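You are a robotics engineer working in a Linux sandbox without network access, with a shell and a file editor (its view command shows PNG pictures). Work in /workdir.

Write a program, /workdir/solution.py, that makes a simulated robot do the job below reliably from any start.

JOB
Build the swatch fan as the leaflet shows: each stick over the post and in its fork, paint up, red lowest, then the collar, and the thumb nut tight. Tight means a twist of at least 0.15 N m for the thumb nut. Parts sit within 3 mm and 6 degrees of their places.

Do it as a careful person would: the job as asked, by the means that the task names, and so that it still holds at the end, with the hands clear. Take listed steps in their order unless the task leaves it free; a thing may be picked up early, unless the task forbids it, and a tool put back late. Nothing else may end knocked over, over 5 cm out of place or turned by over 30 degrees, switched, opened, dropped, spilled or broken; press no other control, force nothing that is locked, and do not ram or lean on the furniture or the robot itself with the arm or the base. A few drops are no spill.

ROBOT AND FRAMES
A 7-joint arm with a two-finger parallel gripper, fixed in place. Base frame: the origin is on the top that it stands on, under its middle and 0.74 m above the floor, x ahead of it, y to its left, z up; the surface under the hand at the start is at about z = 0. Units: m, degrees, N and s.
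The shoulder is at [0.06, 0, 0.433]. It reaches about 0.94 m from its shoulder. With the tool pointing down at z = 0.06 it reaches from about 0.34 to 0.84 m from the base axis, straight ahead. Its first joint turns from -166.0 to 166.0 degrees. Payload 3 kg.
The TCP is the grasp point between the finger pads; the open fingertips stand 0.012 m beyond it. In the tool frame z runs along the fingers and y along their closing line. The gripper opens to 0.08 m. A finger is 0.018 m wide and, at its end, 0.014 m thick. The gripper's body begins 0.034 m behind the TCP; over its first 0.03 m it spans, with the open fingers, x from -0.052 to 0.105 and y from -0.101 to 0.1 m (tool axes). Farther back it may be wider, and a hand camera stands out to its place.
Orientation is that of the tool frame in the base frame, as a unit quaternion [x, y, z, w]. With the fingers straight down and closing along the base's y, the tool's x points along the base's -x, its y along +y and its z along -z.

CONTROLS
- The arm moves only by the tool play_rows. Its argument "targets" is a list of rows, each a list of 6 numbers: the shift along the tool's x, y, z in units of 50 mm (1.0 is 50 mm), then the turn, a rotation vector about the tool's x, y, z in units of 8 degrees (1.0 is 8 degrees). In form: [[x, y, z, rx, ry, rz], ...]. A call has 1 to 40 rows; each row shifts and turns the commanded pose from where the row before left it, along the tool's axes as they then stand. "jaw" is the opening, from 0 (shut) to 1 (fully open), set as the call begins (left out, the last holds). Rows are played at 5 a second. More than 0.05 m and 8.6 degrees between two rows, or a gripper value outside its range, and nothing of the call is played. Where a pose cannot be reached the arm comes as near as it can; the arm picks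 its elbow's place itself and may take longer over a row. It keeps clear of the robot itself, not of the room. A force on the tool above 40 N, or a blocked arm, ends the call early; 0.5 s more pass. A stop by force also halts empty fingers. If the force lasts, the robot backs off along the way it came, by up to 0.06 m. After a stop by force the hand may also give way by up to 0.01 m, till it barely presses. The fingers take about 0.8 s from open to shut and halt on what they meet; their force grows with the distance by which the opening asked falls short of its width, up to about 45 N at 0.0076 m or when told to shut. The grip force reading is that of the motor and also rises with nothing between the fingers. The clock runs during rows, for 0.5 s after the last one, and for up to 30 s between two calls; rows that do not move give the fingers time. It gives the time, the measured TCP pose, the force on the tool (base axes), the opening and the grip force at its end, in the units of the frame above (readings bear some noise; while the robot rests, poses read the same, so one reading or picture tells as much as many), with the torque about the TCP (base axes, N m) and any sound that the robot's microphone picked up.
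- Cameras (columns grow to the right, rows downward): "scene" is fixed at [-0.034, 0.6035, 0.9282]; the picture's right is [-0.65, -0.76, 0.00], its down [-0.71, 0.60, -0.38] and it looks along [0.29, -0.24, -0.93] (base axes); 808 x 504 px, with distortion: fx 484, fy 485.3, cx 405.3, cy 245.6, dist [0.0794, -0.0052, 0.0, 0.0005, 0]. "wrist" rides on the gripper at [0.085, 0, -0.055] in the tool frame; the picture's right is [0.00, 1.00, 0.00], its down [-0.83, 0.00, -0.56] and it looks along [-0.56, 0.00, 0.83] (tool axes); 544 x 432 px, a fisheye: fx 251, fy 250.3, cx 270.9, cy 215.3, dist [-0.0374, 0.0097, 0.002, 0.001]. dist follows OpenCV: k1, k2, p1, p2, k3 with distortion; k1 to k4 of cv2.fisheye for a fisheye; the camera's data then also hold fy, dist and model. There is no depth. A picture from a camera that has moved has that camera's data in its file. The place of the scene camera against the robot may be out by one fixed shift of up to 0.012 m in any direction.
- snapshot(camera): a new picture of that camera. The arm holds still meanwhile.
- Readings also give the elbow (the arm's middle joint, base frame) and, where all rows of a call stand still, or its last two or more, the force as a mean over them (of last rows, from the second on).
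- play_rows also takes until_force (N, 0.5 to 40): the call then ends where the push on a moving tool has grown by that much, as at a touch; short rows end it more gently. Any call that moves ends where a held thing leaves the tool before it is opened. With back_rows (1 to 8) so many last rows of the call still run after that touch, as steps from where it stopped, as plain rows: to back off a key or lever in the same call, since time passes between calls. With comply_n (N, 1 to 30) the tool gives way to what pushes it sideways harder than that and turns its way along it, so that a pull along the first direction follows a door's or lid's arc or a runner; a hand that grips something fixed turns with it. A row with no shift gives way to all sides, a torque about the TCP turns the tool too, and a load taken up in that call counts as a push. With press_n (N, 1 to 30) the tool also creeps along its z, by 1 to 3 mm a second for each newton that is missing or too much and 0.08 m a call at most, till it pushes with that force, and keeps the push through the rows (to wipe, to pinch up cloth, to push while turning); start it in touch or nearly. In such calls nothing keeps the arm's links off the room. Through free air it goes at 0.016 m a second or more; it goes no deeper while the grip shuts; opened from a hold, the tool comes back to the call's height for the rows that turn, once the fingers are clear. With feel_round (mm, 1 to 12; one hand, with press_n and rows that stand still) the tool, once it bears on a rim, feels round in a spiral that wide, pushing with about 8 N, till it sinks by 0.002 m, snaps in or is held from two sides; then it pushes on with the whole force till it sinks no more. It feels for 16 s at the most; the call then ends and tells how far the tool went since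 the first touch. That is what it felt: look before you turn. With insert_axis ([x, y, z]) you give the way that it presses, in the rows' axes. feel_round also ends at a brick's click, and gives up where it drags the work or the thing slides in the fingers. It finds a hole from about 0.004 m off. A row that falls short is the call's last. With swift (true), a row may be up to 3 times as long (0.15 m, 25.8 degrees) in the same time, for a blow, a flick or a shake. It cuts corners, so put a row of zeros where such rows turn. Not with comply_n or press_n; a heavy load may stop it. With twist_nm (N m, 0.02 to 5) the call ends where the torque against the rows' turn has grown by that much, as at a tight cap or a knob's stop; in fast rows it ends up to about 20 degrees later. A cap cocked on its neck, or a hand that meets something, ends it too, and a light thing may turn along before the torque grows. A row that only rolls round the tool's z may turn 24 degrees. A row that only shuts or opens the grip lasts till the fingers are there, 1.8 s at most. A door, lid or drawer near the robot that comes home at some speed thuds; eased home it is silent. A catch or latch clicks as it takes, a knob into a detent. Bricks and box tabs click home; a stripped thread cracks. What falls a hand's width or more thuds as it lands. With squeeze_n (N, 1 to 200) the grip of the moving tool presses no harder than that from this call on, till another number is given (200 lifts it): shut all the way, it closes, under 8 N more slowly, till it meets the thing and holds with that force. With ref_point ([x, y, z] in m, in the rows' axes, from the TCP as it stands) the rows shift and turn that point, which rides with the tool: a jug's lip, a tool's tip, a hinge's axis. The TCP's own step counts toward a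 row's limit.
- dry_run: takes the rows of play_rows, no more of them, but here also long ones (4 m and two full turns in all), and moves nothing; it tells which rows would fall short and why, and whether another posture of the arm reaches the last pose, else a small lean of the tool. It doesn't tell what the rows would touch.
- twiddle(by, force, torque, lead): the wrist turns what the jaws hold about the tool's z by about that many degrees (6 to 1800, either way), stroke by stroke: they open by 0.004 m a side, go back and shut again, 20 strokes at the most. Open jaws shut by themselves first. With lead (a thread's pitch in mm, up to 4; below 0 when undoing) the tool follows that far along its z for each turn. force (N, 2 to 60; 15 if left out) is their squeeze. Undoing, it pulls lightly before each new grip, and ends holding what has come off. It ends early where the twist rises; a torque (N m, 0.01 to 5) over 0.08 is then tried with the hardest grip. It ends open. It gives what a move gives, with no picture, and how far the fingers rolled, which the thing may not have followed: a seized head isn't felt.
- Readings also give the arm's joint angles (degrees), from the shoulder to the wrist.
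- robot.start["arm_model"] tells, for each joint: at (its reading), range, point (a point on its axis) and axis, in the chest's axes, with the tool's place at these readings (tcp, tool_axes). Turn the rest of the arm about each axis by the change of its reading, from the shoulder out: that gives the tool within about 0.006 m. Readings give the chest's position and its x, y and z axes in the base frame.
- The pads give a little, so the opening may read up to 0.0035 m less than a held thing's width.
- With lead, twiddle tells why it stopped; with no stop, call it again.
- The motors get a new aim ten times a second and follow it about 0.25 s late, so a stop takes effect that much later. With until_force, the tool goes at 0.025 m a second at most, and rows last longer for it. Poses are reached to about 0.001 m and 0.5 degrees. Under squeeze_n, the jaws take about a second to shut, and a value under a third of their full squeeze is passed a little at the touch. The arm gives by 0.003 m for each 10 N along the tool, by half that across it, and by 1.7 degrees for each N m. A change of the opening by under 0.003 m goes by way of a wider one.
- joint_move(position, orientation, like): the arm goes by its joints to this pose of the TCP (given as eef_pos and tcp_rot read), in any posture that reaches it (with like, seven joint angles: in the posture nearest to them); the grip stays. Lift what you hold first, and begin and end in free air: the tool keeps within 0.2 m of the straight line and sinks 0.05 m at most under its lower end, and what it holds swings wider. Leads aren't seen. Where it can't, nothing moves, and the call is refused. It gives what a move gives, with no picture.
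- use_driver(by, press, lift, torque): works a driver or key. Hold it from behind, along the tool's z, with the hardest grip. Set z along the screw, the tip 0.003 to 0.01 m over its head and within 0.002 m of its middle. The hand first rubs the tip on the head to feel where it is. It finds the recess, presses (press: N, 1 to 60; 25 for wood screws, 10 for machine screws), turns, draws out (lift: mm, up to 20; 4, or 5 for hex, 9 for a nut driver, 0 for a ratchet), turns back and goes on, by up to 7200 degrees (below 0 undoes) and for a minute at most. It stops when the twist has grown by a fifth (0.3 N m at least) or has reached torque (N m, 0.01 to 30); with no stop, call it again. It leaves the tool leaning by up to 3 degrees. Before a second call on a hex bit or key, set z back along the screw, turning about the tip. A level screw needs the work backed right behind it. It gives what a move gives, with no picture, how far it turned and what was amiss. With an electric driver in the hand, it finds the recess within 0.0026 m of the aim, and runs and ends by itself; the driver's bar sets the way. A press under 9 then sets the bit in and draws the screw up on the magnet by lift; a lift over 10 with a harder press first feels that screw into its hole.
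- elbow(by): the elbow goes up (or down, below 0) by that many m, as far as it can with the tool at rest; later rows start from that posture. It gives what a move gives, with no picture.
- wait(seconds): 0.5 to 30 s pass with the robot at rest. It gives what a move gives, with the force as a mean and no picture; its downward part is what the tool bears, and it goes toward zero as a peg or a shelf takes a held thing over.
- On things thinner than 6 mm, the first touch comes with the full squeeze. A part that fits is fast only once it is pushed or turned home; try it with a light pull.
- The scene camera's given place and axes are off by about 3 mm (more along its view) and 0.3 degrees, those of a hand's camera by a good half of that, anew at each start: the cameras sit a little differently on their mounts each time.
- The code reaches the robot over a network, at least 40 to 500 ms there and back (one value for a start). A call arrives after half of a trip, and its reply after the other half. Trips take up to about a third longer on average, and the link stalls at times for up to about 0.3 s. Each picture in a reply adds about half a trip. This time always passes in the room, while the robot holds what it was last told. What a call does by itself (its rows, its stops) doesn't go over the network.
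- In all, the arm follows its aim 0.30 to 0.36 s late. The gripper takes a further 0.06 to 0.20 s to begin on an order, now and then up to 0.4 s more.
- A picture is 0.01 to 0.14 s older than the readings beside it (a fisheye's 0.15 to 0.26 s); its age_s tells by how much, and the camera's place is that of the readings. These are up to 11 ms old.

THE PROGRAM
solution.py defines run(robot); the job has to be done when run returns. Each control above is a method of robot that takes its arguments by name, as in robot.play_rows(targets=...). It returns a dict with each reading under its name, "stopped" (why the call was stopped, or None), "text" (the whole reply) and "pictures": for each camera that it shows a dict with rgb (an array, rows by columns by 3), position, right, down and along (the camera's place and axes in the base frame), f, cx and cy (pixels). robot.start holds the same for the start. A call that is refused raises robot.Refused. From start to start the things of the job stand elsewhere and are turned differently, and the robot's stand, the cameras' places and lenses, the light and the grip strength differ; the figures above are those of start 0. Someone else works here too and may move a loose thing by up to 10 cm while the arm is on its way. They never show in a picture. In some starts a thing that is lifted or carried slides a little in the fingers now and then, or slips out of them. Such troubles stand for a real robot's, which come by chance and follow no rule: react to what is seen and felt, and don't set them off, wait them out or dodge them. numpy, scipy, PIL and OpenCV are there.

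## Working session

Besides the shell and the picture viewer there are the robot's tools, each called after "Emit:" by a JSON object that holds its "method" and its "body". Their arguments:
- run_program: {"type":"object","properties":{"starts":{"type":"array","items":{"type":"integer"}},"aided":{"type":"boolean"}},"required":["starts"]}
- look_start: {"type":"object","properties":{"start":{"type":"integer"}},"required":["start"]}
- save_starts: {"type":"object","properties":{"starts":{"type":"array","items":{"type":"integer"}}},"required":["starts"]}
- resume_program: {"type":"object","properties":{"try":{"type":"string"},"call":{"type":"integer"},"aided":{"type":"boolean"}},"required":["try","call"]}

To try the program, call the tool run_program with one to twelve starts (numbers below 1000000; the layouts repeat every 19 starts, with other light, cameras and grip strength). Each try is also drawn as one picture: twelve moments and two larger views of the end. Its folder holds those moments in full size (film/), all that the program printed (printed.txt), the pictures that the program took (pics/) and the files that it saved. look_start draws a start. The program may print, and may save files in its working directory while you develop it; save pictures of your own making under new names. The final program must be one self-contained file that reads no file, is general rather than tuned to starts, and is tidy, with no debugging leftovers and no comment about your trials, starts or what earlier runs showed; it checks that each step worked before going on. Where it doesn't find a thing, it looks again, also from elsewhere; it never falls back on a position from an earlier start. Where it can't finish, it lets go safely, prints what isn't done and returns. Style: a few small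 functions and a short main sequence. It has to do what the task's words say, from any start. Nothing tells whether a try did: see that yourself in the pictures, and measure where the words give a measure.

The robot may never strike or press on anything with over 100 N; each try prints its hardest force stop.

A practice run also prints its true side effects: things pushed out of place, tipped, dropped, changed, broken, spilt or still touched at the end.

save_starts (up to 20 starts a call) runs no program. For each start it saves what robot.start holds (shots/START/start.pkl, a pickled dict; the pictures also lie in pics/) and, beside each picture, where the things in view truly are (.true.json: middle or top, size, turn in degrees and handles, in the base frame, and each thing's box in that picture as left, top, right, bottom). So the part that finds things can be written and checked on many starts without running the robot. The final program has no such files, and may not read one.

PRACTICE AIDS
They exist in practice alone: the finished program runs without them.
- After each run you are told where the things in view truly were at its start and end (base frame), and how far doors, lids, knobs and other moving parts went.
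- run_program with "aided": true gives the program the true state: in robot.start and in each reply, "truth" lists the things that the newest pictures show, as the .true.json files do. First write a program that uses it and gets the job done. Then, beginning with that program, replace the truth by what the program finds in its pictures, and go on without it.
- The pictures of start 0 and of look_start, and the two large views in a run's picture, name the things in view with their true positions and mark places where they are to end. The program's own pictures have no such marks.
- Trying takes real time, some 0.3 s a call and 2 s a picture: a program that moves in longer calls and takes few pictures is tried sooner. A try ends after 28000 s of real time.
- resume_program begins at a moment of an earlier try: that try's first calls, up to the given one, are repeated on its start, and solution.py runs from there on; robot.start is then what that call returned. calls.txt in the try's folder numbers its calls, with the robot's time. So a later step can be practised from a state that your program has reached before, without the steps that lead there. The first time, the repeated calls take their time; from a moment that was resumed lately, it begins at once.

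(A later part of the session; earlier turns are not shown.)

```bash
cd /workdir && cat core.py
```

```text
"""Builds the swatch fan: eight sticks over the post, then the collar, then the thumb nut.

Lengths are in mm, angles in degrees, and poses are 4 x 4 matrices in the base frame.
A part's frame lies on its underside, in the middle of its hole; a stick runs along its x.
The stand's frame lies on the table under the post, with x toward the middle of the fan.
The board's frame is the stand's when that sits in its usual place on the board.
"""
from collections import namedtuple
from itertools import permutations, product

import cv2
import numpy as np
from numpy.linalg import inv, norm
from scipy.ndimage import gaussian_filter1d
from scipy.spatial.transform import Rotation


class Retry(Exception):
    """This attempt at a part failed; another may work."""


class GiveUp(Exception):
    """The job cannot be finished."""


# ---------------------------------------------------------------- geometry

def pose(x=0, y=0, z=0, rx=0, ry=0, rz=0):
    """A shift and a turn (a rotation vector) as a matrix."""
    matrix = np.eye(4)
    matrix[:3, :3] = cv2.Rodrigues(np.radians([rx, ry, rz]))[0]
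    matrix[:3, 3] = x, y, z
    return matrix


def apply(frame, points):
    return np.asarray(points, float) @ frame[:3, :3].T + frame[:3, 3]


def offset(start, goal):
    """The six numbers of the pose that leads from start to goal, in start's axes."""
    step = inv(start) @ goal
    return np.r_[step[:3, 3], np.degrees(Rotation.from_matrix(step[:3, :3]).as_rotvec())]


def heading(frame):
    return np.degrees(np.arctan2(frame[1, 0], frame[0, 0]))


def tilt(frame):
    return np.degrees(np.arccos(min(1, abs(frame[2, 2]))))


def at_height(frame, z):
    return pose(z=z - frame[2, 3]) @ frame


def wrap(angle):
    return (angle + 180) % 360 - 180


def lattice(xs, ys, zs):
    return np.stack(np.meshgrid(xs, ys, zs, indexing="ij"), -1).reshape(-1, 3).astype(float)


# ---------------------------------------------------------------- the kit
# An outline has a row for each edge point: x, y, the outward normal, the height of the edge,
# its height where its wall faces the camera (either may be NaN: no edge then), and its kind.

WHITE, PAINT, CREASE = range(3)


def circle(radius, *edge, count=32):
    """A radius below zero makes a hole."""
    angles = np.linspace(0, 2 * np.pi, count, endpoint=False)
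    return np.array([(radius * c, radius * s, c, s, *edge) for c, s in zip(np.cos(angles), np.sin(angles))])


def sides(xs, half, *edge):
    return [(x, sign * half, 0, sign, *edge) for x in xs for sign in (1, -1)]


def end(x, sign, ys, *edge):
    return [(x, y, sign, 0, *edge) for y in ys]


def stick_outline():
    white, label, nail = (2.2, 0.6, WHITE), (2.2, 2.2, PAINT), (3.3, 3.3, PAINT)
    ring, across = circle(9.15, *white), range(-3, 4)
    return np.vstack([
        ring[ring[:, 2] < 0.6], circle(-3.35, *white, count=16), sides(range(12, 98, 6), 6.1, *white),
        sides(range(34, 68, 4), 4.35, *label), end(30.6, -1, across, *label), end(70.6, 1, across, *label),
        sides(range(104, 116, 3), 8.1, *nail), end(101, -1, across, *nail), end(131.3, 1, (-1, 0, 1), *nail)])


def collar_outline():
    return np.vstack([circle(11.4, 8, np.nan, PAINT, count=48), circle(11.4, np.nan, 8, CREASE),
                      circle(-3.2, 8, 8, CREASE, count=12)])


def stand_outline():
    marble, across = (STAND_TOP, np.nan, WHITE), range(-100, 101, 4)
    return np.vstack([sides(range(-20, 101, 4), 105, *marble), end(-25, -1, across, *marble),
                      end(105, 1, across, *marble), circle(11, BOSS_TOP, STAND_TOP, PAINT)])


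BOARD_TOP, RAIL_TOP, STAND_TOP, BOSS_TOP, POST_TOP = 6, 18, 24, 36, 68
FORK_RADIUS = 85
TIGHT = 0.25
GOLD = 44
HUES = {"red": 357, "orange": 27, "yellow": 50, "green": 129, "teal": 185, "blue": 222, "purple": 273, "pink": 332}
DOWN = pose(ry=180)

# seat: its place in the stand's frame; hold: the TCP's height over its underside in a good grip
Part = namedtuple("Part", "name hue outline width height seat hold")
STICKS = [Part(f"{colour} stick", hue, stick_outline(), 12, 2.4, pose(z=BOSS_TOP + 2.4 * k, rz=70 - 20 * k), 9.2)
          for k, (colour, hue) in enumerate(HUES.items())]
COLLAR = Part("collar", GOLD, collar_outline(), 22, 8, pose(z=55.2), 13.5)
NUT = Part("thumb nut", 342, circle(13.25, 15.7, 0, PAINT, count=64), 26, 17, pose(z=66), 16)
PARTS = STICKS + [COLLAR, NUT]
STAND_OUTLINE = stand_outline()


def is_stick(part):
    return part is not COLLAR and part is not NUT


def middle(part, place):
    return apply(place, (61 * is_stick(part), 0, part.height / 2))


# ---------------------------------------------------------------- seeing

def sample(image, pixels):
    return cv2.remap(image, np.float32(pixels), None, cv2.INTER_CUBIC)


class View:
    """One picture, white-balanced, with the pose of its camera."""

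    def __init__(self, picture):
        self.lens = picture
        self.camera = pose(*np.multiply(picture["position"], 1000))
        self.camera[:3, :3] = np.transpose([picture[axis] for axis in ("right", "down", "along")])
        rgb = np.float32(picture["rgb"])
        greys = rgb[(rgb.min(2) > 40) & (rgb.max(2) < 245)]
        self.rgb = rgb / np.median(greys / greys.mean(1, keepdims=True), 0)
        self.light = self.rgb.mean(2) / 255
        self.paints = {}
        self.usable = np.ones(self.light.shape, np.float32)
        if picture.get("model") == "fisheye":
            rows, columns = np.indices(self.light.shape)
            self.usable[np.hypot(columns - picture["cx"], rows - picture["cy"]) > 0.48 * rgb.shape[1]] = 0

    def project(self, points, mount=np.eye(4)):
        """The pixels at which points of the base frame show, with the camera moved by mount."""
        x, y, z = np.moveaxis(apply(inv(self.camera @ mount), points), -1, 0)
        lens, k, radius = self.lens, self.lens.get("dist", [0] * 5), np.hypot(x, y) + 1e-9
        if lens.get("model") == "fisheye":
            angle = np.minimum(np.arctan2(radius, z), 1.4)
            scale = angle * np.polyval([k[3], k[2], k[1], k[0], 1], angle ** 2) / radius
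        else:
            slope = np.minimum(radius / np.maximum(z, 1), 1.5)
            scale = slope * np.polyval([k[4], k[1], k[0], 1], slope ** 2) / radius
        return np.stack([x * scale, y * scale], -1) * (lens["f"], lens.get("fy", lens["f"])) + (lens["cx"], lens["cy"])

    def hide(self, points):
        """Leaves out what the convex body round these points covers."""
        cv2.fillConvexPoly(self.usable, cv2.convexHull(np.int32(self.project(points).round())), 0)

    def paint(self, hue):
        """How strongly each pixel shows this hue: about 1 for bright, pure paint."""
        if hue not in self.paints:
            h, s, v = cv2.split(cv2.cvtColor(self.rgb, cv2.COLOR_RGB2HSV))
            self.paints[hue] = s * v / 150 * np.clip(2 - abs(wrap(h - hue)) / 10, 0, 1)
        return self.paints[hue]

    def edges(self, outline, hue, frame, mount, reach):
        """Searches across an outline, reach pixels either way, for the edge in the picture.

        Gives, for the points in view: their places on the part, the outline's normals in the
        picture, the edge's pixels (NaN where none is found) and their kinds.
        """
        eye = (inv(frame) @ self.camera)[:2, 3]
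        facing = ((eye - outline[:, :2]) * outline[:, 2:4]).sum(1) > 0
        heights, kinds = np.where(facing, outline[:, 5], outline[:, 4]), outline[:, 6].astype(int)
        points = np.c_[outline[:, :2], np.nan_to_num(heights)]
        pixels = self.project(apply(frame, points), mount)
        shown = np.isfinite(heights) & (sample(self.usable, pixels[None])[0] > 0.9)
        along = self.project(apply(frame, points + outline[:, [3, 2, 2]] * (-0.1, 0.1, 0)), mount) - pixels
        normals = along[:, ::-1] * (-1, 1) / (norm(along, axis=1, keepdims=True) + 1e-12)
        steps = np.arange(-reach - 2, reach + 2.01, 0.125)
        lines = pixels[:, None] + steps[:, None] * normals[:, None]
        profiles = np.where(kinds[:, None] == PAINT, sample(self.paint(hue), lines), sample(self.light, lines))
        fall = -8 * gaussian_filter1d(profiles, 6, axis=1, order=1)
        fall[kinds == CREASE] = 2 * abs(fall[kinds == CREASE])
        peaks = (fall >= np.roll(fall, 1, 1)) & (fall > np.roll(fall, -1, 1)) & (abs(steps) <= reach) & (fall > 0.025)
        best = (peaks * fall / (1 + (steps / reach) ** 2)).argmax(1)
        found = pixels + np.where(peaks.any(1), steps[best], np.nan)[:, None] * normals
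        return points[shown], normals[shown], found[shown], kinds[shown]


Fit = namedtuple("Fit", "frame support mount")


def fit(views, outline, hue, frame, slack, reaches=(8, 4, 2, 1.5), mount_slack=(0,) * 6):
    """Lays an outline on the edges in the views; slack is how far each axis of its pose may give.

    Also solves for the camera's mount, and for how far white and paint bleed in the picture.
    The support is the share of the outline in view that ends up on an edge.
    """
    scale = np.r_[slack, mount_slack, 0.3, 0.3, 0]
    state, unit = np.zeros(len(scale)), np.eye(len(scale))

    def unpack(values):
        shift, mount, bleed = np.split(values * scale, [6, 12])
        return frame @ pose(*shift), pose(*mount), bleed

    def misses(values):
        placed, mount, bleed = unpack(values)
        return np.concatenate([((view.project(apply(placed, points), mount) - found) * normals).sum(1) + bleed[kinds]
                               for view, (points, normals, found, kinds) in zip(views, matches)])

    for reach in reaches:
        matches = [view.edges(outline, hue, *unpack(state)[:2], reach) for view in views]
        miss, step = misses(state), np.zeros(len(state))
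        seen = np.isfinite(miss)
        slopes = np.array([(misses(state + nudge / 1000) - miss)[seen] * 1000 for nudge in unit])
        for width in reach * np.array([1, 0.6, 0.4, 0.3, 0.3, 0.3]):
            weighted = slopes / (1 + ((miss[seen] + step @ slopes) / width) ** 2)
            step = -np.linalg.solve(weighted @ slopes.T + unit, weighted @ miss[seen] + state)
        state = state + step
    hits = abs(np.nan_to_num(misses(state), nan=9)) < reaches[-1] / 1.5
    placed, mount, _ = unpack(state)
    return Fit(placed, hits.sum() / max(len(hits), len(outline) / 2), mount)


def best_fit(fits):
    return max(fits, key=lambda found: found.support, default=Fit(None, 0, None))


def match_plan(view, centre, span, headings, xs, ys):
    """Slides a plan of the light stand on its black board, cut to xs and ys, over a top-down
    copy of the view. Gives the best score and the stand's frame for it."""
    cell = xs.step
    x, y = np.meshgrid(xs, ys, indexing="ij")
    plan = np.float32((abs(x + 5) < 155) & (abs(y) < 330) & ((abs(x - 40) > 65) | (abs(y) > 105)))
    steps = np.arange(-span, span + 1, cell)
    ground = lattice(steps, steps, [RAIL_TOP]).reshape(len(steps), -1, 3)
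    white = np.percentile(view.light[view.usable > 0], 80)
    dark = np.float32(np.clip((0.45 - view.light / white) * 8, -1, 1) * view.usable)
    top = sample(dark, view.project(ground + (*centre[:2], 0)))
    results = []
    for angle in headings:
        turn = cv2.getRotationMatrix2D((span / cell, span / cell), -float(angle), 1)
        scores = cv2.matchTemplate(cv2.warpAffine(top, turn, top.shape), plan - plan.mean(), cv2.TM_CCORR)
        row, column = np.unravel_index(scores.argmax(), scores.shape)
        frame = pose(*centre[:2], rz=angle) @ pose(steps[row] - xs[0], steps[column] - ys[0])
        results.append((scores.max() / abs(plan - plan.mean()).sum(), frame))
    return max(results, key=lambda result: result[0])


def match_board(view):
    return match_plan(view, (300, 0), 1000, range(0, 360, 3), range(-190, 170, 5), range(-360, 361, 5))


def guesses(view, part, board):
    """Rough poses of a part, from the spots of its colour in front of the leaflet."""
    xs, ys, cell = np.arange(-330, 165, 1.5), np.arange(-480, 480, 1.5), 1.5
    pixels = view.project(apply(board, lattice(xs, ys, [RAIL_TOP]))).reshape(len(xs), -1, 2)
    painted = np.uint8(sample(view.paint(part.hue) * view.usable, pixels) > 0.18)
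    _, _, stats, centres = cv2.connectedComponentsWithStats(cv2.morphologyEx(painted, cv2.MORPH_OPEN, np.ones((3, 3))))
    eye = view.camera[:3, 3]
    rays = [apply(board, (xs[0] + row * cell, ys[0] + column * cell, RAIL_TOP)) - eye
            for (column, row), area in zip(centres, stats[:, 4] * cell ** 2) if 80 < area < 1800]

    def spot(ray, z):
        return eye + ray * (z - eye[2]) / ray[2]

    if not is_stick(part):
        for ray, z in product(rays, (BOARD_TOP, STAND_TOP, 45, 60)):
            yield pose(*spot(ray, z + part.height / 2)[:2], z, rz=heading(board))
        return
    for (label, nail), z, rise in product(permutations(rays, 2), (8, 20, 32, 44, 56), (0, -18, 18)):
        x, y, _ = run = spot(nail, z + rise) - spot(label, z)
        if abs(norm(run) - 64.5) < 5 and min(z + rise, z - rise) > -5:
            slope = np.degrees(np.arctan2(rise, np.hypot(x, y)))
            yield pose(*spot(label, z), rz=np.degrees(np.arctan2(y, x))) @ pose(ry=-slope) @ pose(-50.6, 0, -2.2)


def fit_part(view, part, place, slack):
    return fit([view], part.outline, part.hue, place, (slack, slack, 4, 8, 8, 6 * is_stick(part)))


# ---------------------------------------------------------------- the arm

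SHOULDER = np.array([60, 0, 433])
FINGERTIP = 12.4
STILL = [[0] * 6]
CLEAR_HEIGHT = POST_TOP + 23


def polar(tool):
    x, y, _ = tool[:3, 3] - SHOULDER
    return np.array([np.hypot(x, y), np.degrees(np.arctan2(y, x)), tool[2, 3]])


def wrist_angle(tool):
    """About how far the last joint stands from the middle of its range."""
    return wrap(polar(tool)[1] - heading(tool) + 225)


def stretch(tool):
    """The distance from the shoulder to the wrist."""
    back = tool[:3, 3] - 207 * tool[:3, 2] - SHOULDER
    along = back @ tool[:3, 2]
    return np.hypot(along, np.sqrt(back @ back - along ** 2) - 88)


def rows_between(start, goal, pace, ease=False):
    """Rows along an arc round the base, turning the way that the last joint allows."""
    first, last = polar(start), polar(goal)
    spin = last[1] - first[1] + wrist_angle(start) - wrist_angle(goal)
    lean = offset(pose(rz=spin) @ start, goal)[3:]
    length = norm((last - first) * (1, np.radians(max(first[0], last[0])), 1))
    shares = np.linspace(0, 1, int(max(length / pace, (abs(spin) + norm(lean)) / 8) * (1 + ease)) + 2)
    path = []
    for share in shares * (2 - shares) if ease else shares:
        radius, azimuth, z = first + share * (last - first)
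        path.append(pose(rz=share * spin) @ start @ pose(0, 0, 0, *share * lean))
        path[-1][:3, 3] = apply(pose(*SHOULDER[:2], rz=azimuth), (radius, 0, z))
    return [(offset(a, b) / (50, 50, 50, 8, 8, 8)).tolist() for a, b in zip(path, path[1:])]


def hand_boxes(opening):
    """The hand as boxes (lowest and highest corner) in the tool frame, swept back along its z."""
< truncated lines 338-477 >
...ed")

    def track_stand(self, view):
        """Corrects the stand's pose from a view; tells whether it is still about where it was."""
        found = fit([view], STAND_OUTLINE, GOLD, self.stand, (3, 3, 0.5, 0, 0, 2))
        if found.support > 0.35:
            self.stand = at_height(found.frame, 0)
        return found.support > 0.35

    def look_over(self, point, z):
        """Takes a picture from over a point, or from as near to there as the arm gets."""
        x, y, _ = apply(inv(self.board), point)
        for share in (1, 0.85, 0.7, 0.5, 0.25, 0):
            tool = self.board @ pose(min(x + 35, 110) * share, y * share, z) @ DOWN
            if self.arm.reaches(tool):
                break
        self.arm.travel(tool, opening=None if self.arm.held else 60)
        return self.arm.look()

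    def survey(self, view):
        """Notes where the loose parts lie; a place that is known already gives way only to a near view."""
        for part in PARTS[len(self.done):]:
            found = best_fit(fit_part(view, part, place, 6) for place in guesses(view, part, self.board)
                             if is_stick(part) or self.may_lie(view, part, place))
            if found.support < (0.55 if is_stick(part) else 0.8):
                continue
            if part.name not in self.places or norm((found.frame - view.camera)[:3, 3]) < 250:
                self.places[part.name] = found.frame

    def may_lie(self, view, part, place):
        """Whether a round part has something under it there, and is not just the boss or a stick's paint."""
        twins = [apply(self.places[stick.name], (x, 0, 2)) for stick in STICKS for x in (40, 50, 60, 110, 120, 130)
                 if stick.name in self.places and abs(wrap(stick.hue - part.hue)) < 20]
        eye = view.camera[:3, 3]
        ray = middle(part, place) - eye
        if norm(np.cross(twins + [apply(self.stand, (0, 0, 30))] - eye, ray), axis=1).min() < 10 * norm(ray):
            return False
        return place[2, 3] <= BOARD_TOP or norm(self.obstacles(but=part) - place[:3, 3], axis=1).min() < 12

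    def find(self, part):
        """Looks for a part where it was last seen, then all over the board."""
        lookouts = [(0, 0, 300), (-60, 220, 220), (-60, -220, 220), (60, 120, 130), (60, -120, 130), (-140, 0, 130)]
        for x, y, z in lookouts:
            for _ in range(3):
                if part.name in self.places:
                    expected = middle(part, self.places.pop(part.name))
                    self.survey(self.look_over(expected, 130))
                    if part.name in self.places and norm(middle(part, self.places[part.name]) - expected) < 50:
                        return
            self.survey(self.look_over(apply(self.board, (x, y, 0)), z))
        raise GiveUp(f"the {part.name} was not found")

    def obstacles(self, but):
        """Points on top of all that the hand has to keep clear of."""
        span = np.arange
        rails = lattice((-36, -30, 30, 36), np.r_[-312:-133:4, 136:315:4], [RAIL_TOP])
        leaflet = apply(pose(165, ry=15), lattice([0], span(-300, 300, 10), span(0, 270, 10)))
        clouds = [apply(self.board, np.vstack([rails, leaflet])),
                  apply(self.stand, lattice(span(-25, 106, 5), span(-105, 106, 5), [STAND_TOP])),
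                  apply(self.stand, lattice((-8, 0, 8), (-8, 0, 8), [BOSS_TOP])),
                  apply(self.stand, lattice((-3, 3), (-3, 3), [POST_TOP]))]
        clouds += [apply(self.stand @ stick.seat, lattice((81, 89), (-9, 9), [7])) for stick in STICKS]
        clouds += [apply(self.places[part.name], part.outline[:, [0, 1, 4]])
                   for part in PARTS if part is not but and part.name in self.places]
        return np.vstack(clouds)


# ---------------------------------------------------------------- handling

def is_clear(tool, opening, obstacles):
    points = apply(inv(tool), obstacles)
    return not any(((points > low) & (points < high)).all(1).any() for low, high in hand_boxes(opening))


def grip_spots(part, place, board):
    """Where and how the fingers may meet a part, each with a cost."""
    if is_stick(part):
        for x in (40, 50, 60, 36, 72, 24, 86):
            yield abs(x - 44) / 4 + 12 * (abs(x - 48) > 15), place @ pose(x, 0, part.hold - 8)
        return
    level = np.cross(place[:3, 2], (0, 0, 1)) * (tilt(place) > 10)
    for angle, shift in product(range(-180, 180, 15), (0, -5, 5)):
        spot = pose(*apply(place, (0, 0, part.hold - 8)), rz=heading(board) + angle) @ pose(shift)
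        yield abs(angle) / 30 + 40 * abs(level @ spot[:3, 0]) + 5 * abs(shift), spot


def grips(part, place, board):
    """Poses of the tool for gripping a part, the handiest first."""
    leans = (0, 3, -3, 6, -6, 12, -12, 18, -18, 24)
    hands = [(1.5 * abs(roll) + abs(pitch), pose(rx=roll, ry=pitch) @ pose(z=8 - abs(roll) / 15) @ DOWN)
             for roll, pitch in product(leans + (-24,), leans)]
    options = [(cost + more, spot @ hand) for cost, spot in grip_spots(part, place, board) for more, hand in hands]
    return [tool for _, tool in sorted(options, key=lambda option: option[0])]


def first_free(bench, part, tools):
    """The first of these poses that is in reach and clear; level fingers may stop a little short of it."""
    obstacles = bench.obstacles(but=part)
    for tool in tools:
        short = tool @ pose(z=min(0, 40 * abs(tool[2, 1]) - 4))
        if is_clear(short, part.width + 10, obstacles) and bench.arm.reaches(tool @ pose(z=-70), tool):
            return tool
    raise Retry("the hand finds no room for it")


def pick(bench, part):
    """Grips a part and lifts it; gives its pose in the tool frame."""
    arm = bench.arm
    bench.find(part)
    for looks in range(3):
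        place = bench.places[part.name]
        tool = first_free(bench, part, grips(part, place, bench.board))
        if looks and norm(offset(tool @ pose(z=-30), arm.aim)) < 8:
            break
        arm.travel(tool @ pose(z=-30), opening=part.width + 10)
        view = arm.look()
        found = best_fit(fit_part(view, part, pose(z=z) @ place, 1) for z in (0, -6, 6, -14, 14))
        if found.support < 0.5:
            raise Retry("it is no longer where it was")
        bench.places[part.name] = found.frame
    arm.go(tool @ pose(z=-20), pace=8)
    arm.move(tool, pace=4, touch=3)
    if offset(arm.tool, tool)[2] > 6:
        raise Retry("the fingers met something on the way down")
    arm.move(arm.aim, opening=0)
    if abs(arm.opening - part.width + 1.3) > 3:
        raise Retry("the fingers did not get it")
    arm.held, grip = part, inv(arm.tool) @ place
    arm.go(pose(z=30 + 2 * tilt(place)) @ arm.aim, pace=10, touch=6)
    return in_hand(arm.look(), part, grip)


def in_hand(view, part, grip):
    """Measures the held part's pose in the tool frame, starting from the last one known."""
    if is_stick(part):
        slack, reaches = (3, 2, 2, 1, 3, 1), (8, 4, 2, 1.5)
    else:
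        slack, reaches = (2, 1, 0.3, 0.3, 0.5 if part is NUT else 2, 0), (8, 4, 3)
    fits = []
    for shift, angle in product((0, -6, 6), (0, -8, 8, -18, 18)):
        fits.append(fit([view], part.outline, part.hue, view.tool @ pose(shift, ry=angle) @ grip, slack, reaches))
        if fits[0].support > 0.65:
            break
    found = best_fit(fits)
    return inv(view.tool) @ found.frame if found.support > 0.4 else grip


def is_square(part, grip):
    """Whether the part lies in the fingers well enough to go on the post."""
    x, _, z = inv(grip)[:3, 3]
    return tilt(grip) < 8 and z > part.hold - 3 and (26 < x < 66 if is_stick(part) else abs(grip[0, 3]) < 4)


def free_spots(bench, part):
    """Places where a part can lie and be gripped well: for a stick, the rails first."""
    reach = 61 * is_stick(part)
    if is_stick(part):
        spots = [pose(x, side * y, RAIL_TOP) for x in (-55, -40, -70) for y in (155, 201, 247, 293) for side in (1, -1)]
        spots += [pose(-80, -reach * side, BOARD_TOP, rz=90 * side) for side in (1, -1)]
    else:
        spots = [pose(x, y, BOARD_TOP) for x in (-75, -120) for y in (-20, -70, 100, -120, 150)]
    obstacles = bench.obstacles(but=part)
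    for spot in (bench.board @ spot for spot in spots):
        upright = spot @ pose(40 * is_stick(part), 0, part.hold) @ DOWN
        x, y, z = apply(inv(spot), obstacles).T
        taken = (abs(x - reach) < reach + 16) & (abs(y) < 20) & (z > 0.5)
        if not taken.any() and polar(upright)[0] > 260 and stretch(upright) < 705:
            yield spot


def lay_down(bench, part, grip):
    """Sets a badly gripped part down for a better grip."""
    arm = bench.arm
    tool = first_free(bench, part, [facing(part, spot, grip) @ inv(grip) for spot in free_spots(bench, part)])
    arm.travel(pose(z=15) @ tool)
    arm.lower(17)
    bench.places[part.name] = arm.tool @ grip
    arm.release()
    arm.go(arm.aim @ pose(z=-30), pace=10)


def facing(part, place, grip):
    """The place, turned for a round part so that the hand comes at it from the front."""
    return place if is_stick(part) else place @ pose(rz=180 - heading(inv(grip)))


def hover(bench, part, grip):
    """Brings the held part over the post and measures both; gives the grip and the part's seat.

    The nut comes with the camera facing away from the fan, whose colours would blur its outline,
    and with room in the wrist for a quarter turn.
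    """
    arm = bench.arm
    away = next(angle for angle in (180, 110, 250) if -150 < wrist_angle(bench.stand @ pose(rz=angle) @ DOWN) < 80)
    for _ in range(3):
        seat = facing(part, part.seat @ pose(rz=away * (part is NUT)), grip)
        arm.travel(at_height(bench.stand @ seat @ inv(grip), CLEAR_HEIGHT + 4 * (part is NUT)))
        view = arm.look()
        grip = in_hand(view, part, grip)
        if bench.track_stand(view):
            return grip, bench.stand @ seat
        bench.stand = bench.find_stand(bench.look_over(bench.board[:3, 3], 220)).frame
    raise GiveUp("the stand was lost from sight")


def touch_post(arm, seat, grip):
    """Lowers the held part toward its seat from over the post; tells whether it meets the post's top."""
    arm.go(at_height(seat, POST_TOP + 3) @ inv(grip), pace=3)
    return not arm.move(at_height(seat, POST_TOP - 6) @ inv(grip), pace=1.5, touch=3)


def slip_over(arm, seat, grip):
    """Slides a part down the post, feeling for the hole if need be; tells whether it went on."""
    if touch_post(arm, seat, grip):
        arm.play(STILL * 5, press_n=3, feel_round=2.5)
    height = (arm.tool @ grip)[2, 3]
    if height < POST_TOP - 4:
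        arm.lower(height - seat[2, 3])
    return height < POST_TOP - 4


def start_thread(arm, seat, grip):
    """Gives the nut a quarter turn on the post, ever farther from the aim, till it resists a light pull."""
    for radius, angle in [(0, 0), *product((1.3, 2.4), (180, 0, 120, 300, 240, 60))]:
        if touch_post(arm, seat @ pose(*apply(pose(rz=angle), (radius, 0, 0))), grip):
            arm.play(STILL * 3 + [[0, 0, 0, 0, 0, 1]] * 11, press_n=4, comply_n=1, ref_point=(grip[:3, 3] / 1000).tolist())
            if not arm.move(pose(z=4) @ arm.aim, pace=1, touch=3):
                return True
    return False


def put_on_post(bench, part, grip):
    """Puts the held part on the post, or sets it down if it lies too badly in the fingers for that."""
    for _ in range(3):
        if is_square(part, grip):
            grip, seat = hover(bench, part, grip)
        if not is_square(part, grip):
            break
        bench.places[part.name] = seat
        if (start_thread if part is NUT else slip_over)(bench.arm, seat, grip):
            return
    lay_down(bench, part, grip)


def seat_error(bench, part):
    """Looks at a part on the post; gives how far its hole and its far end are from their seat, or None."""
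    angle = heading(part.seat)
    bench.arm.travel(bench.stand @ pose(rz=angle) @ (pose(45, 0, 105) if is_stick(part) else pose(0, 0, 125)) @ DOWN)
    view = bench.arm.look()
    bench.track_stand(view)
    seat = bench.stand @ part.seat
    found = fit([view], part.outline, part.hue, seat, (1, 1, 3, 1, 3, 4) if is_stick(part) else (0.3, 0.3, 3, 1, 1, 0))
    if found.support < 0.45:
        return None
    bench.places[part.name] = found.frame
    marks = [(0, 0, 0), (FORK_RADIUS * is_stick(part), 0, 0)]
    return apply(inv(seat) @ found.frame, marks) - marks


def is_seated(bench, part):
    error = seat_error(bench, part)
    return error is not None and norm(error[0] / (2, 2, 5)) < 1 and norm(error[1]) < 3


def install(bench, part):
    """Tries until the part sits in its place."""
    for _ in range(10):
        try:
            bench.arm.unwind(bench.board @ pose(-100, 0, 330) @ DOWN)
            put_on_post(bench, part, pick(bench, part))
            bench.arm.release()
        except Retry as trouble:
            print(f"{part.name}: {trouble}; trying again")
            let_go(bench.arm)
        if is_seated(bench, part):
            bench.done.append(part.name)
            return
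    raise GiveUp(f"the {part.name} could not be fitted")


def tighten(bench):
    """Screws the started nut down until it is tight on the collar."""
    arm = bench.arm
    for _ in range(3):
        arm.travel(bench.stand @ NUT.seat @ pose(z=NUT.hold) @ DOWN, opening=NUT.width + 12)
        for _ in range(4):
            why = arm.read(arm.robot.twiddle(by=1800, force=15, torque=TIGHT, lead=1.0))["stopped"]
            if why:
                break
        arm.release()
        error = seat_error(bench, NUT)
        if "rose to the torque" in (why or "") and error is not None and error[0, 2] < -1:
            bench.done.append("tightening")
            return
    raise GiveUp("the thumb nut did not get tight")


def let_go(arm):
    """Lowers what is still held till it touches, opens the fingers and lifts the hand clear."""
    if arm.held:
        arm.held = None
        arm.lower(arm.tool[2, 3] - FINGERTIP)
    arm.release()
    arm.move(at_height(arm.aim, max(arm.tool[2, 3], POST_TOP + 50)), pace=15)


def inspect(bench):
    """Checks that every stick still lies in its fork."""
    strays = [stick.name for stick in STICKS if not is_seated(bench, stick)]
    if strays:
        raise GiveUp(f"not seen in place at the end: {', '.join(strays)}")


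def run(robot):
    arm = Arm(robot)
    bench = Bench(arm)
    try:
        overview = bench.find_board()
        bench.calibrate(overview)
        bench.survey(overview)
        for part in PARTS:
            install(bench, part)
        tighten(bench)
        inspect(bench)
        print("The fan is built and the thumb nut is tight.")
    except (GiveUp, Retry, robot.Refused) as trouble:
        let_go(arm)
        steps = [part.name for part in PARTS] + ["tightening", "final check"]
        print(f"Stopped: {trouble}. Not done: {', '.join(steps[len(bench.done):])}.")
    arm.move(at_height(arm.aim, 220))
```

```bash
cd /workdir && ls && cat lg.sh sup.py && python3 sup.py 017
```

```text
aided1.py
base.py
cal0.py
cal1.py
col.py
core.py
ed.py
fr.py
geo.py
inject.py
lg.sh
m8.npy
mk.py
ml.py
mont.py
one.txt
pics
rp.py
runs
shots
solution.py
src
start0
sup.py
t1.py
t2.py
t3.py
t4.py
t5.py
t6.py
t7.py
t8.py
t9.py
tail.py
v
x1.py
z.py
#!/bin/bash
grep -E "$2" runs/$1*/log.txt | grep -v dry_run | sed -E "s/put_on_post\///; s/'ref_point[^]]*]//; s/\{.*\}//; s/stopped in row/row/; s/: the force on the tool ch.*//" | tr -s ' ' | tr -d "'" | cut -c1-${3:-140}
import pickle,glob,sys,collections,numpy as np
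S=collections.defaultdict(list)
for d in sum((glob.glob(f'runs/{a}*') for a in sys.argv[1:]),[]):
    for k,v in pickle.load(open(d+'/sup.pkl','rb')).items(): S[k]+=[(s,d[14:],i) for s,i in v]
for k,v in sorted(S.items()): v.sort();print(k,len(v),'med',v[len(v)//2][0],*['%.2f@%s/%d'%x for x in v[:7]])
calibrate  12 med 0.93 0.92@41/15 0.92@60/15 0.93@39/13 0.93@40/13 0.93@45/13 0.93@47/13 0.93@55/13
in_hand collar 26 med 0.89 0.83@41/247 0.83@47/252 0.85@60/248 0.85@79/222 0.87@52/221 0.87@52/224 0.87@57/225
in_hand nut 29 med 0.93 0.85@38/277 0.85@39/274 0.89@39/271 0.89@45/269 0.90@98/287 0.91@52/244 0.91@55/264
in_hand stick 196 med 0.84 0.37@57/104 0.38@39/126 0.40@98/102 0.44@38/105 0.45@45/101 0.45@52/101 0.49@47/131
pick collar 15 med 1.0 0.00@98/216 0.92@98/230 1.00@38/221 1.00@39/241 1.00@40/217 1.00@41/241 1.00@45/215
pick nut 18 med 0.98 0.00@79/240 0.52@57/243 0.58@40/240 0.70@38/244 0.84@45/239 0.95@79/254 0.97@98/278
pick stick 101 med 0.92 0.75@39/92 0.76@98/93 0.78@57/95 0.79@39/117 0.80@45/92 0.84@47/92 0.84@47/122
seat_error collar 15 med 0.79 0.23@98/220 0.25@55/227 0.25@98/248 0.68@40/233 0.73@39/258 0.74@52/231 0.77@60/259
seat_error nut 30 med 0.72 0.00@38/261 0.00@40/258 0.00@45/256 0.00@47/281 0.00@57/261 0.00@79/244 0.62@41/289
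seat_error stick 196 med 0.63 0.18@39/110 0.21@47/115 0.22@60/107 0.24@41/161 0.46@57/301 0.49@39/298 0.50@55/285
track_stand  361 med 0.61 0.45@79/287 0.50@38/301 0.50@47/328 0.50@52/267 0.50@52/269 0.50@52/271 0.50@55/291
```

```bash
cd /workdir && sed -n 336,480p core.py
```

```text
    """The hand as boxes (lowest and highest corner) in the tool frame, swept back along its z."""
    half = opening / 2
    return [((-10, -half - 15, -300), (10, half + 15, FINGERTIP)), ((-13, -half - 28, -300), (13, half + 28, -10)),
            ((-30, -102, -300), (30, 102, -34)), ((-54, -35, -300), (107, 35, -34))]


class Arm:
    """Moves the tool to poses and takes pictures with the hand's camera."""

    def __init__(self, robot):
        self.robot = robot
        self.held = None
        self.read(robot.start)
        self.bracket = inv(self.tool) @ View(robot.start["pictures"]["wrist"]).camera
        self.mount = np.eye(4)

    def read(self, reply):
        self.tool = self.aim = pose(*np.multiply(reply["eef_pos"], 1000))
        self.tool[:3, :3] = Rotation.from_quat(reply["tcp_rot"]).as_matrix()
        self.opening, self.joints = reply["width"] * 1000, reply["joint angles"]
        if self.held and (self.opening < self.held.width / 2 or "left the tool" in (reply["stopped"] or "")):
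            self.held = None
            raise Retry("it slipped out of the fingers")
        return reply

    def play(self, rows, **options):
        return self.read(self.robot.play_rows(targets=rows, **options))

    def move(self, goal, pace=40, touch=None, opening=None):
        """Goes to goal at pace mm a row, or till a touch of so many N. Tells whether it got there."""
        start, options = self.aim, {}
        if touch:
            options["until_force"] = touch
        if opening is not None:
            options["jaw"] = opening / 80
        rows = rows_between(start, goal, pace, ease=bool(touch)) + STILL * (0 if touch else 2)
        for first in range(0, len(rows), 40):
            reply = self.play(rows[first:first + 40], **options)
            if reply["stopped"] or "out of reach" in reply["text"]:
                return False
        self.aim = goal @ pose(*0.3 * offset(goal, self.tool))
        return True

    def go(self, goal, **options):
        if not self.move(goal, **options):
            raise Retry("the arm did not get through")

    def travel(self, goal, opening=None):
        """Goes to goal by way of a height that clears the post."""
        if self.tool[2, 3] < CLEAR_HEIGHT - 3:
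            self.go(at_height(self.aim, CLEAR_HEIGHT), pace=15)
        self.go(at_height(goal, max(CLEAR_HEIGHT, goal[2, 3])), opening=opening)
        if goal[2, 3] < CLEAR_HEIGHT - 1:
            self.go(goal, pace=12)

    def unwind(self, free):
        """Takes the arm, at a pose in free air, out of a posture with the wrist turned over."""
        if abs(self.joints[4]) > 125:
            self.move(at_height(self.aim, 200))
            self.move(free)
            self.read(self.robot.joint_move(
                position=(free[:3, 3] / 1000).tolist(), orientation=Rotation.from_matrix(free[:3, :3]).as_quat().tolist(),
                like=[float(polar(free)[1]), 0, 0, 130, 0, 40, float(wrist_angle(free)) - 45]))

    def reaches(self, *goals):
        if any(stretch(goal) > 716 or abs(wrist_angle(goal)) > 158 for goal in goals):
            return False
        rows = [row for a, b in zip((self.aim,) + goals, goals) for row in rows_between(a, b, 100)]
        return len(rows) > 40 or "would fall short" not in self.robot.dry_run(targets=rows)["text"]

    def lower(self, depth):
        """Goes straight down, and eases off if it touches something on the way."""
        if not self.move(pose(z=-depth) @ self.aim, pace=3, touch=4):
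            self.move(pose(z=1) @ self.aim)

    def release(self):
        self.held = None
        self.move(self.aim, opening=min(80, self.opening + 10))

    def look(self):
        view = View(self.robot.snapshot(camera="wrist")["pictures"]["wrist"])
        view.tool = view.camera @ inv(self.bracket)
        view.camera = view.camera @ self.mount
        for side in (1, -1):
            view.hide(apply(view.tool, lattice((-10, 10), side * (self.opening / 2 + np.array([2, 17])), (-12, 14))))
            view.hide(apply(view.tool, lattice((-14, 14), side * (self.opening / 2 + np.array([8, 30])), (-36, -10))))
        for y in range(-100, 100, 20):
            view.hide(apply(view.tool, lattice([18], (y, y + 20), (-60, -36))))
        return view


# ---------------------------------------------------------------- the workplace

class Bench:
    """What is known of the board, the stand and the parts, and the ways of looking for them."""

    def __init__(self, arm):
        self.arm = arm
        self.board = self.stand = None
        self.places = {}
        self.done = []

    def find_board(self):
        """Finds the board from afar and confirms it from above; gives that view."""
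        arm = self.arm
        views = [View(picture) for picture in arm.robot.start["pictures"].values()]
        arm.move(at_height(arm.aim, 350))
        for azimuth in (0, 45, -45, 80, -80, 20, -20):
            score, self.board = max(map(match_board, views), key=lambda result: result[0])
            for _ in range(3):
                if score > 0.3:
                    rough = self.board
                    arm.move(rough @ pose(-20, 0, 350) @ DOWN)
                    view = arm.look()
                    score, self.board = match_board(view)
                    if score > 0.55 and norm(offset(rough, self.board)) < 40:
                        return view
            arm.move(pose(*SHOULDER[:2], rz=azimuth) @ pose(450, 0, 350) @ DOWN)
            views = [arm.look(), View(arm.robot.snapshot(camera="scene")["pictures"]["scene"])]
        raise GiveUp("the work board was not found")

    def find_stand(self, view):
        angles = heading(self.board) + np.arange(-44, 45, 2)
        _, rough = match_plan(view, self.board[:3, 3], 300, angles, range(-45, 126, 2), range(-125, 126, 2))
        return fit([view], STAND_OUTLINE, GOLD, rough, (9, 9, 0, 0, 0, 3), (12, 8, 4, 2, 1.5))

    def calibrate(self, overview):
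        """Measures how the camera sits on the hand, from views of the stand at several headings."""
        self.stand = self.find_stand(overview).frame
        for _ in range(3):
            views = []
            for angle, radius, z in ((70, 70, 110), (35, 100, 160), (-70, 70, 110), (-35, 50, 100), (0, 70, 200)):
                self.arm.move(self.stand @ pose(rz=angle) @ pose(radius, 0, z) @ DOWN)
                views.append(self.arm.look())
            found = fit(views, STAND_OUTLINE, GOLD, self.stand, (9, 9, 0, 0, 0, 3), (16, 12, 8, 4, 2, 1.5),
                        mount_slack=(3, 3, 3, 0.1, 0.1, 0.1))
            if found.support > 0.75:
                self.stand, self.arm.mount = found.frame, found.mount
                return
            self.stand = self.find_stand(views[-1]).frame
        raise GiveUp("the stand could not be measured")

    def track_stand(self, view):
        """Corrects the stand's pose from a view; tells whether it is still about where it was."""
        found = fit([view], STAND_OUTLINE, GOLD, self.stand, (3, 3, 0.5, 0, 0, 2))
```

```bash
cd /workdir && cat tail.py; for d in runs/017*; do echo "== $d"; cat $d/printed.txt | head -20; done
```

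```text
# ---- development logging only
import pickle as _pk, traceback as _tb, sys as _sys
np.set_printoptions(suppress=True, linewidth=200, precision=1)
_LOG, _TXT = [], []
def _say(*a): _TXT.append(' '.join(str(x) for x in a))
class _Proxy:
    def __init__(s, r): s._r = r; s.start = r.start; s.Refused = r.Refused; _LOG.append(('start', {}, r.start))
    def __getattr__(s, n):
        def call(**k):
            rep = getattr(s._r, n)(**k); _LOG.append((n, k, rep))
            who = '/'.join(f.name for f in _tb.extract_stack()[:-1] if f.name in globals() or hasattr(Bench, f.name)).replace('run/', '').replace('install/', '')
            kk = {a: round(b, 2) if isinstance(b, float) else b for a, b in k.items() if a != 'targets'}
            if 'eef_pos' in rep: _say(len(_LOG) - 1, who, n[:4], len(k.get('targets', ())), kk or '', 't=%.0f' % rep['time'], np.multiply(rep['eef_pos'], 1000), 'F', rep['contact_force'], 'w', round(rep['width'] * 1000, 1), (rep['stopped'] or '')[:70], 'SHORT' if 'out of reach' in rep['text'] else '', *[f'{a}={rep[a]}' for a in rep if a.startswith(('fingers rolled', 'the tool went', 'sound', 'heard'))])
            else: _say(len(_LOG) - 1, who, n, rep['text'][:90].replace('\n', ' ') if n == 'dry_run' and 'fall short' in rep['text'] else '')
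            return rep
        return call
def _spy(name, show, owner=None):
    f = getattr(owner, name) if owner else globals()[name]
    def g(*a, **k):
        r = f(*a, **k); _say('   >', name, show(r, *a, **k)); return r
    setattr(owner, name, g) if owner else globals().__setitem__(name, g)
_I = np.eye(4)
_spy('in_hand', lambda r, v, p, g, *a, **k: (p.name, str(offset(DOWN, r))))
_spy('seat_error', lambda r, b, p, *a, **k: (p.name, str(np.ravel(r)), 'stand', str(offset(b.board, b.stand))))
_spy('first_free', lambda r, b, p, *a, **k: (p.name, 'place', str(offset(b.board, b.places.get(p.name, b.board))), 'tool', str(offset(b.board, r @ DOWN))))
_spy('track_stand', lambda r, b, v: (r, round(fit([v], STAND_OUTLINE, GOLD, b.stand, (1, 1, .5, 0, 0, 1), (1.5,)).support, 2), str(offset(b.board, b.stand)[[0, 1, 5]])), Bench)
_spy('calibrate', lambda r, b, *a: (str(offset(b.board, b.stand)), str(offset(_I, b.arm.mount))), Bench)
_SUP = {}
def _sup(name, callers):
    f = globals()[name]
    def g(*a, **k):
        r = f(*a, **k); fr = _sys._getframe(1); p = fr.f_locals.get('part')
        if fr.f_code.co_name in callers: _SUP.setdefault(fr.f_code.co_name + ' ' + (p.name.split()[-1] if p else ''), []).append((round(float(r.support), 2), len(_LOG) - 1))
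        return r
    globals()[name] = g
_sup('fit', ('seat_error', 'track_stand', 'calibrate')); _sup('best_fit', ('pick', 'approach', 'in_hand'))
_run = run
def run(robot):
    try: _run(_Proxy(robot))
    except Exception: _say(_tb.format_exc()); print(_tb.format_exc()[-700:])
    finally:
        print('calls', len(_LOG), 'time', [r['time'] for _, _, r in _LOG if 'time' in r][-1])
        open('log.txt', 'w').write('\n'.join(_TXT) + '\n'); _pk.dump(_LOG, open('log.pkl', 'wb')); _pk.dump(_SUP, open('sup.pkl', 'wb'))
== runs/017_start38
The fan is built and the thumb nut is tight.
calls 311 time 570.0
== runs/017_start39
The fan is built and the thumb nut is tight.
calls 308 time 638.1
== runs/017_start40
The fan is built and the thumb nut is tight.
calls 308 time 537.0
== runs/017_start41
The fan is built and the thumb nut is tight.
calls 307 time 677.8
== runs/017_start45
The fan is built and the thumb nut is tight.
calls 307 time 619.5
== runs/017_start47
thumb nut: it slipped out of the fingers; trying again
The fan is built and the thumb nut is tight.
calls 334 time 631.5
== runs/017_start52
The fan is built and the thumb nut is tight.
calls 281 time 619.1
== runs/017_start55
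collar: it slipped out of the fingers; trying again
The fan is built and the thumb nut is tight.
calls 301 time 552.8
== runs/017_start57
The fan is built and the thumb nut is tight.
calls 311 time 616.5
== runs/017_start60
green stick: it slipped out of the fingers; trying again
The fan is built and the thumb nut is tight.
calls 309 time 640.3
== runs/017_start79
thumb nut: it is no longer where it was; trying again
The fan is built and the thumb nut is tight.
calls 297 time 653.6
== runs/017_start98
collar: it is no longer where it was; trying again
The fan is built and the thumb nut is tight.
calls 321 time 568.3
```

```bash
cd /workdir && ./lg.sh 017_start55 "track_stand|comply|twid|feel_round|slip" 150 | tail -60
```

```text
78 slip_over/touch_post play 12 t=115 [578.3 144.3 77.4] F [-0.1, -0.1, -0.7] w 11.1 row 4
79 slip_over play 5 t=122 [577.2 144.7 53.1] F [-0.1, 0.7, 1.1] w 11.1 row 5: it sank and bears again, or is held from two sides; the tool went since 
80 slip_over play 3 t=123 [577.5 144.7 53.1] F [0.2, 0.5, 1.5] w 11.1 row 3
81 slip_over play 3 t=124 [577.9 144.7 54.1] F [-0.3, -0.1, -0.2] w 11.1 
 > track_stand (np.True_, np.float64(0.68), [-0.9 1.9 -0.3])
 > track_stand (np.True_, np.float64(0.66), [-1. 1.6 -0.2])
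102 slip_over/touch_post play 7 t=152 [570.3 132.8 78.9] F [0.2, 0.3, 0.6] w 11.1 
103 slip_over/touch_post play 12 t=155 [569.4 132.1 70.1] F [-0.2, -0.8, -0.6] w 11.1 
104 slip_over play 13 t=157 [570.3 132.7 55.6] F [-0.1, 0.1, 1.0] w 11.1 row 10
105 slip_over play 3 t=158 [570.1 132. 55.8] F [-0.3, 0.2, 0.4] w 11.1 
 > track_stand (np.True_, np.float64(0.68), [-1.5 1.8 -0.2])
 > track_stand (np.True_, np.float64(0.62), [-1.2 1.6 -0.1])
126 slip_over/touch_post play 6 t=186 [561.9 120.2 79.1] F [0.5, -0.7, -0.6] w 11.0 
127 slip_over/touch_post play 12 t=187 [562.2 120.3 77.8] F [0.4, 0.3, 1.7] w 11.0 row 3
128 slip_over play 5 t=195 [560.6 121.6 57.9] F [0.1, 0.6, 1.0] w 11.0 row 5: it sank and bears again, or is held from two sides; the tool went since 
129 slip_over play 2 t=196 [560.6 121.7 57.9] F [0.2, 0.0, 1.0] w 11.0 row 2
130 slip_over play 3 t=198 [560.6 121.5 59. ] F [0.3, 0.5, 0.2] w 11.0 
 > track_stand (np.True_, np.float64(0.61), [-1.3 1.6 -0.2])
 > track_stand (np.True_, np.float64(0.58), [-1.4 1.7 -0. ])
151 slip_over/touch_post play 7 t=224 [548.7 115.5 78.1] F [-0.2, 0.7, 0.1] w 10.9 
152 slip_over/touch_post play 12 t=225 [548.7 116.1 75.4] F [-1.0, -0.3, 1.5] w 10.9 row 5
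153 slip_over play 5 t=230 [548.6 115.9 60.4] F [-0.3, 0.2, 1.6] w 10.9 row 5: it sank and bears again, or is held from two sides; the tool went since
154 slip_over play 4 t=231 [548.8 116. 60.4] F [-0.5, -0.3, 0.6] w 10.9 row 3
155 slip_over play 3 t=233 [548.9 116. 61.4] F [0.7, 0.7, -0.5] w 10.9 
 > track_stand (np.True_, np.float64(0.56), [-1.5 1.7 0. ])
 > track_stand (np.True_, np.float64(0.52), [-1.6 1.5 0. ])
176 slip_over/touch_post play 6 t=259 [534.4 111.8 79.5] F [-0.3, 1.3, -0.7] w 11.0 
177 slip_over/touch_post play 12 t=262 [534.2 111.7 70.5] F [0.0, 0.2, 0.2] w 11.0 row 12
178 slip_over play 5 t=275 [532.9 111.8 62.6] F [1.7, 0.3, 0.8] w 11.0 row 5: it sank and bears again, or is held from two sides; the tool went since 
179 slip_over play 3 t=276 [532.9 111.9 62.5] F [0.1, -0.4, 1.1] w 11.0 row 3
180 slip_over play 3 t=278 [532.9 111.8 63.5] F [0.2, -0.2, 0.0] w 11.0 
 > track_stand (np.True_, np.float64(0.55), [-1.6 1.5 -0. ])
 > track_stand (np.True_, np.float64(0.62), [-1.7 1.7 -0.2])
201 slip_over/touch_post play 6 t=304 [520.8 117.5 80. ] F [0.1, 0.4, -1.1] w 11.1 
202 slip_over/touch_post play 13 t=305 [521.2 117.4 77.5] F [0.3, 1.3, 0.3] w 11.1 row 4
203 slip_over play 5 t=310 [520.2 118.1 65.2] F [-0.4, -0.4, 0.2] w 11.1 row 5: it sank and bears again, or is held from two sides; the tool went sinc
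204 slip_over play 3 t=311 [520.2 118.1 65.2] F [-0.3, 0.2, 0.1] w 11.1 row 2
205 slip_over play 3 t=313 [520.4 118.2 66.2] F [-0.1, 0.2, -0.8] w 11.1 
 > track_stand (np.True_, np.float64(0.64), [-1.7 2. -0.2])
 > track_stand (np.True_, np.float64(0.69), [-0.9 1.4 -0.3])
 > track_stand (np.True_, np.float64(0.63), [-0.9 1.5 -0.2])
244 slip_over/touch_post play 4 t=361 [539.7 154. 84.7] F [0.7, 0.0, 0.5] w 19.3 
245 slip_over/touch_post play 12 t=362 [539.2 154.4 81.5] F [0.3, 0.6, 0.5] w 19.3 row 5
246 slip_over play 5 t=376 [537.5 153.5 69.4] F [-0.1, -0.8, 0.4] w 19.3 row 5: it sank and bears again, or is held from two sides; the tool went sinc
247 slip_over play 1 t=377 [537.5 153.4 69.4] F [-0.4, -0.1, 0.5] w 19.3 
 > track_stand (np.True_, np.float64(0.63), [-1.2 -0.5 0.5])
 > track_stand (np.True_, np.float64(0.56), [-2. 0. 1.])
270 start_thread play 14 t=410 [533.9 153.7 83. ] F [-1.3, -3.0, 3.9] w 25.1 
 > track_stand (np.True_, np.float64(0.68), [-2.1 -2.5 1.3])
278 tighten twid 0 t=490 [533.5 153.3 77.6] F [0.8, -0.3, 0.9] w 40.2 fingers rolled=980.0
279 tighten twid 0 t=530 [533.9 153.3 78. ] F [-1.5, 0.2, 0.0] w 39.5 the twist at the wrist rose to the torque asked for fingers rolled=268.0
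 > track_stand (np.True_, np.float64(0.59), [-2.5 -2.7 1.3])
 > track_stand (np.True_, np.float64(0.62), [-3. -2.3 1.4])
 > track_stand (np.True_, np.float64(0.53), [-2.8 -2.2 1.4])
 > track_stand (np.True_, np.float64(0.51), [-2.6 -2.4 1.3])
 > track_stand (np.True_, np.float64(0.5), [-2.9 -2.4 1.3])
 > track_stand (np.True_, np.float64(0.54), [-3. -2.5 1.4])
 > track_stand (np.True_, np.float64(0.49), [-3.3 -2.6 1.6])
 > track_stand (np.True_, np.float64(0.55), [-3.2 -2.7 1.6])
 > track_stand (np.True_, np.float64(0.59), [-3.6 -2.4 1.4])
```

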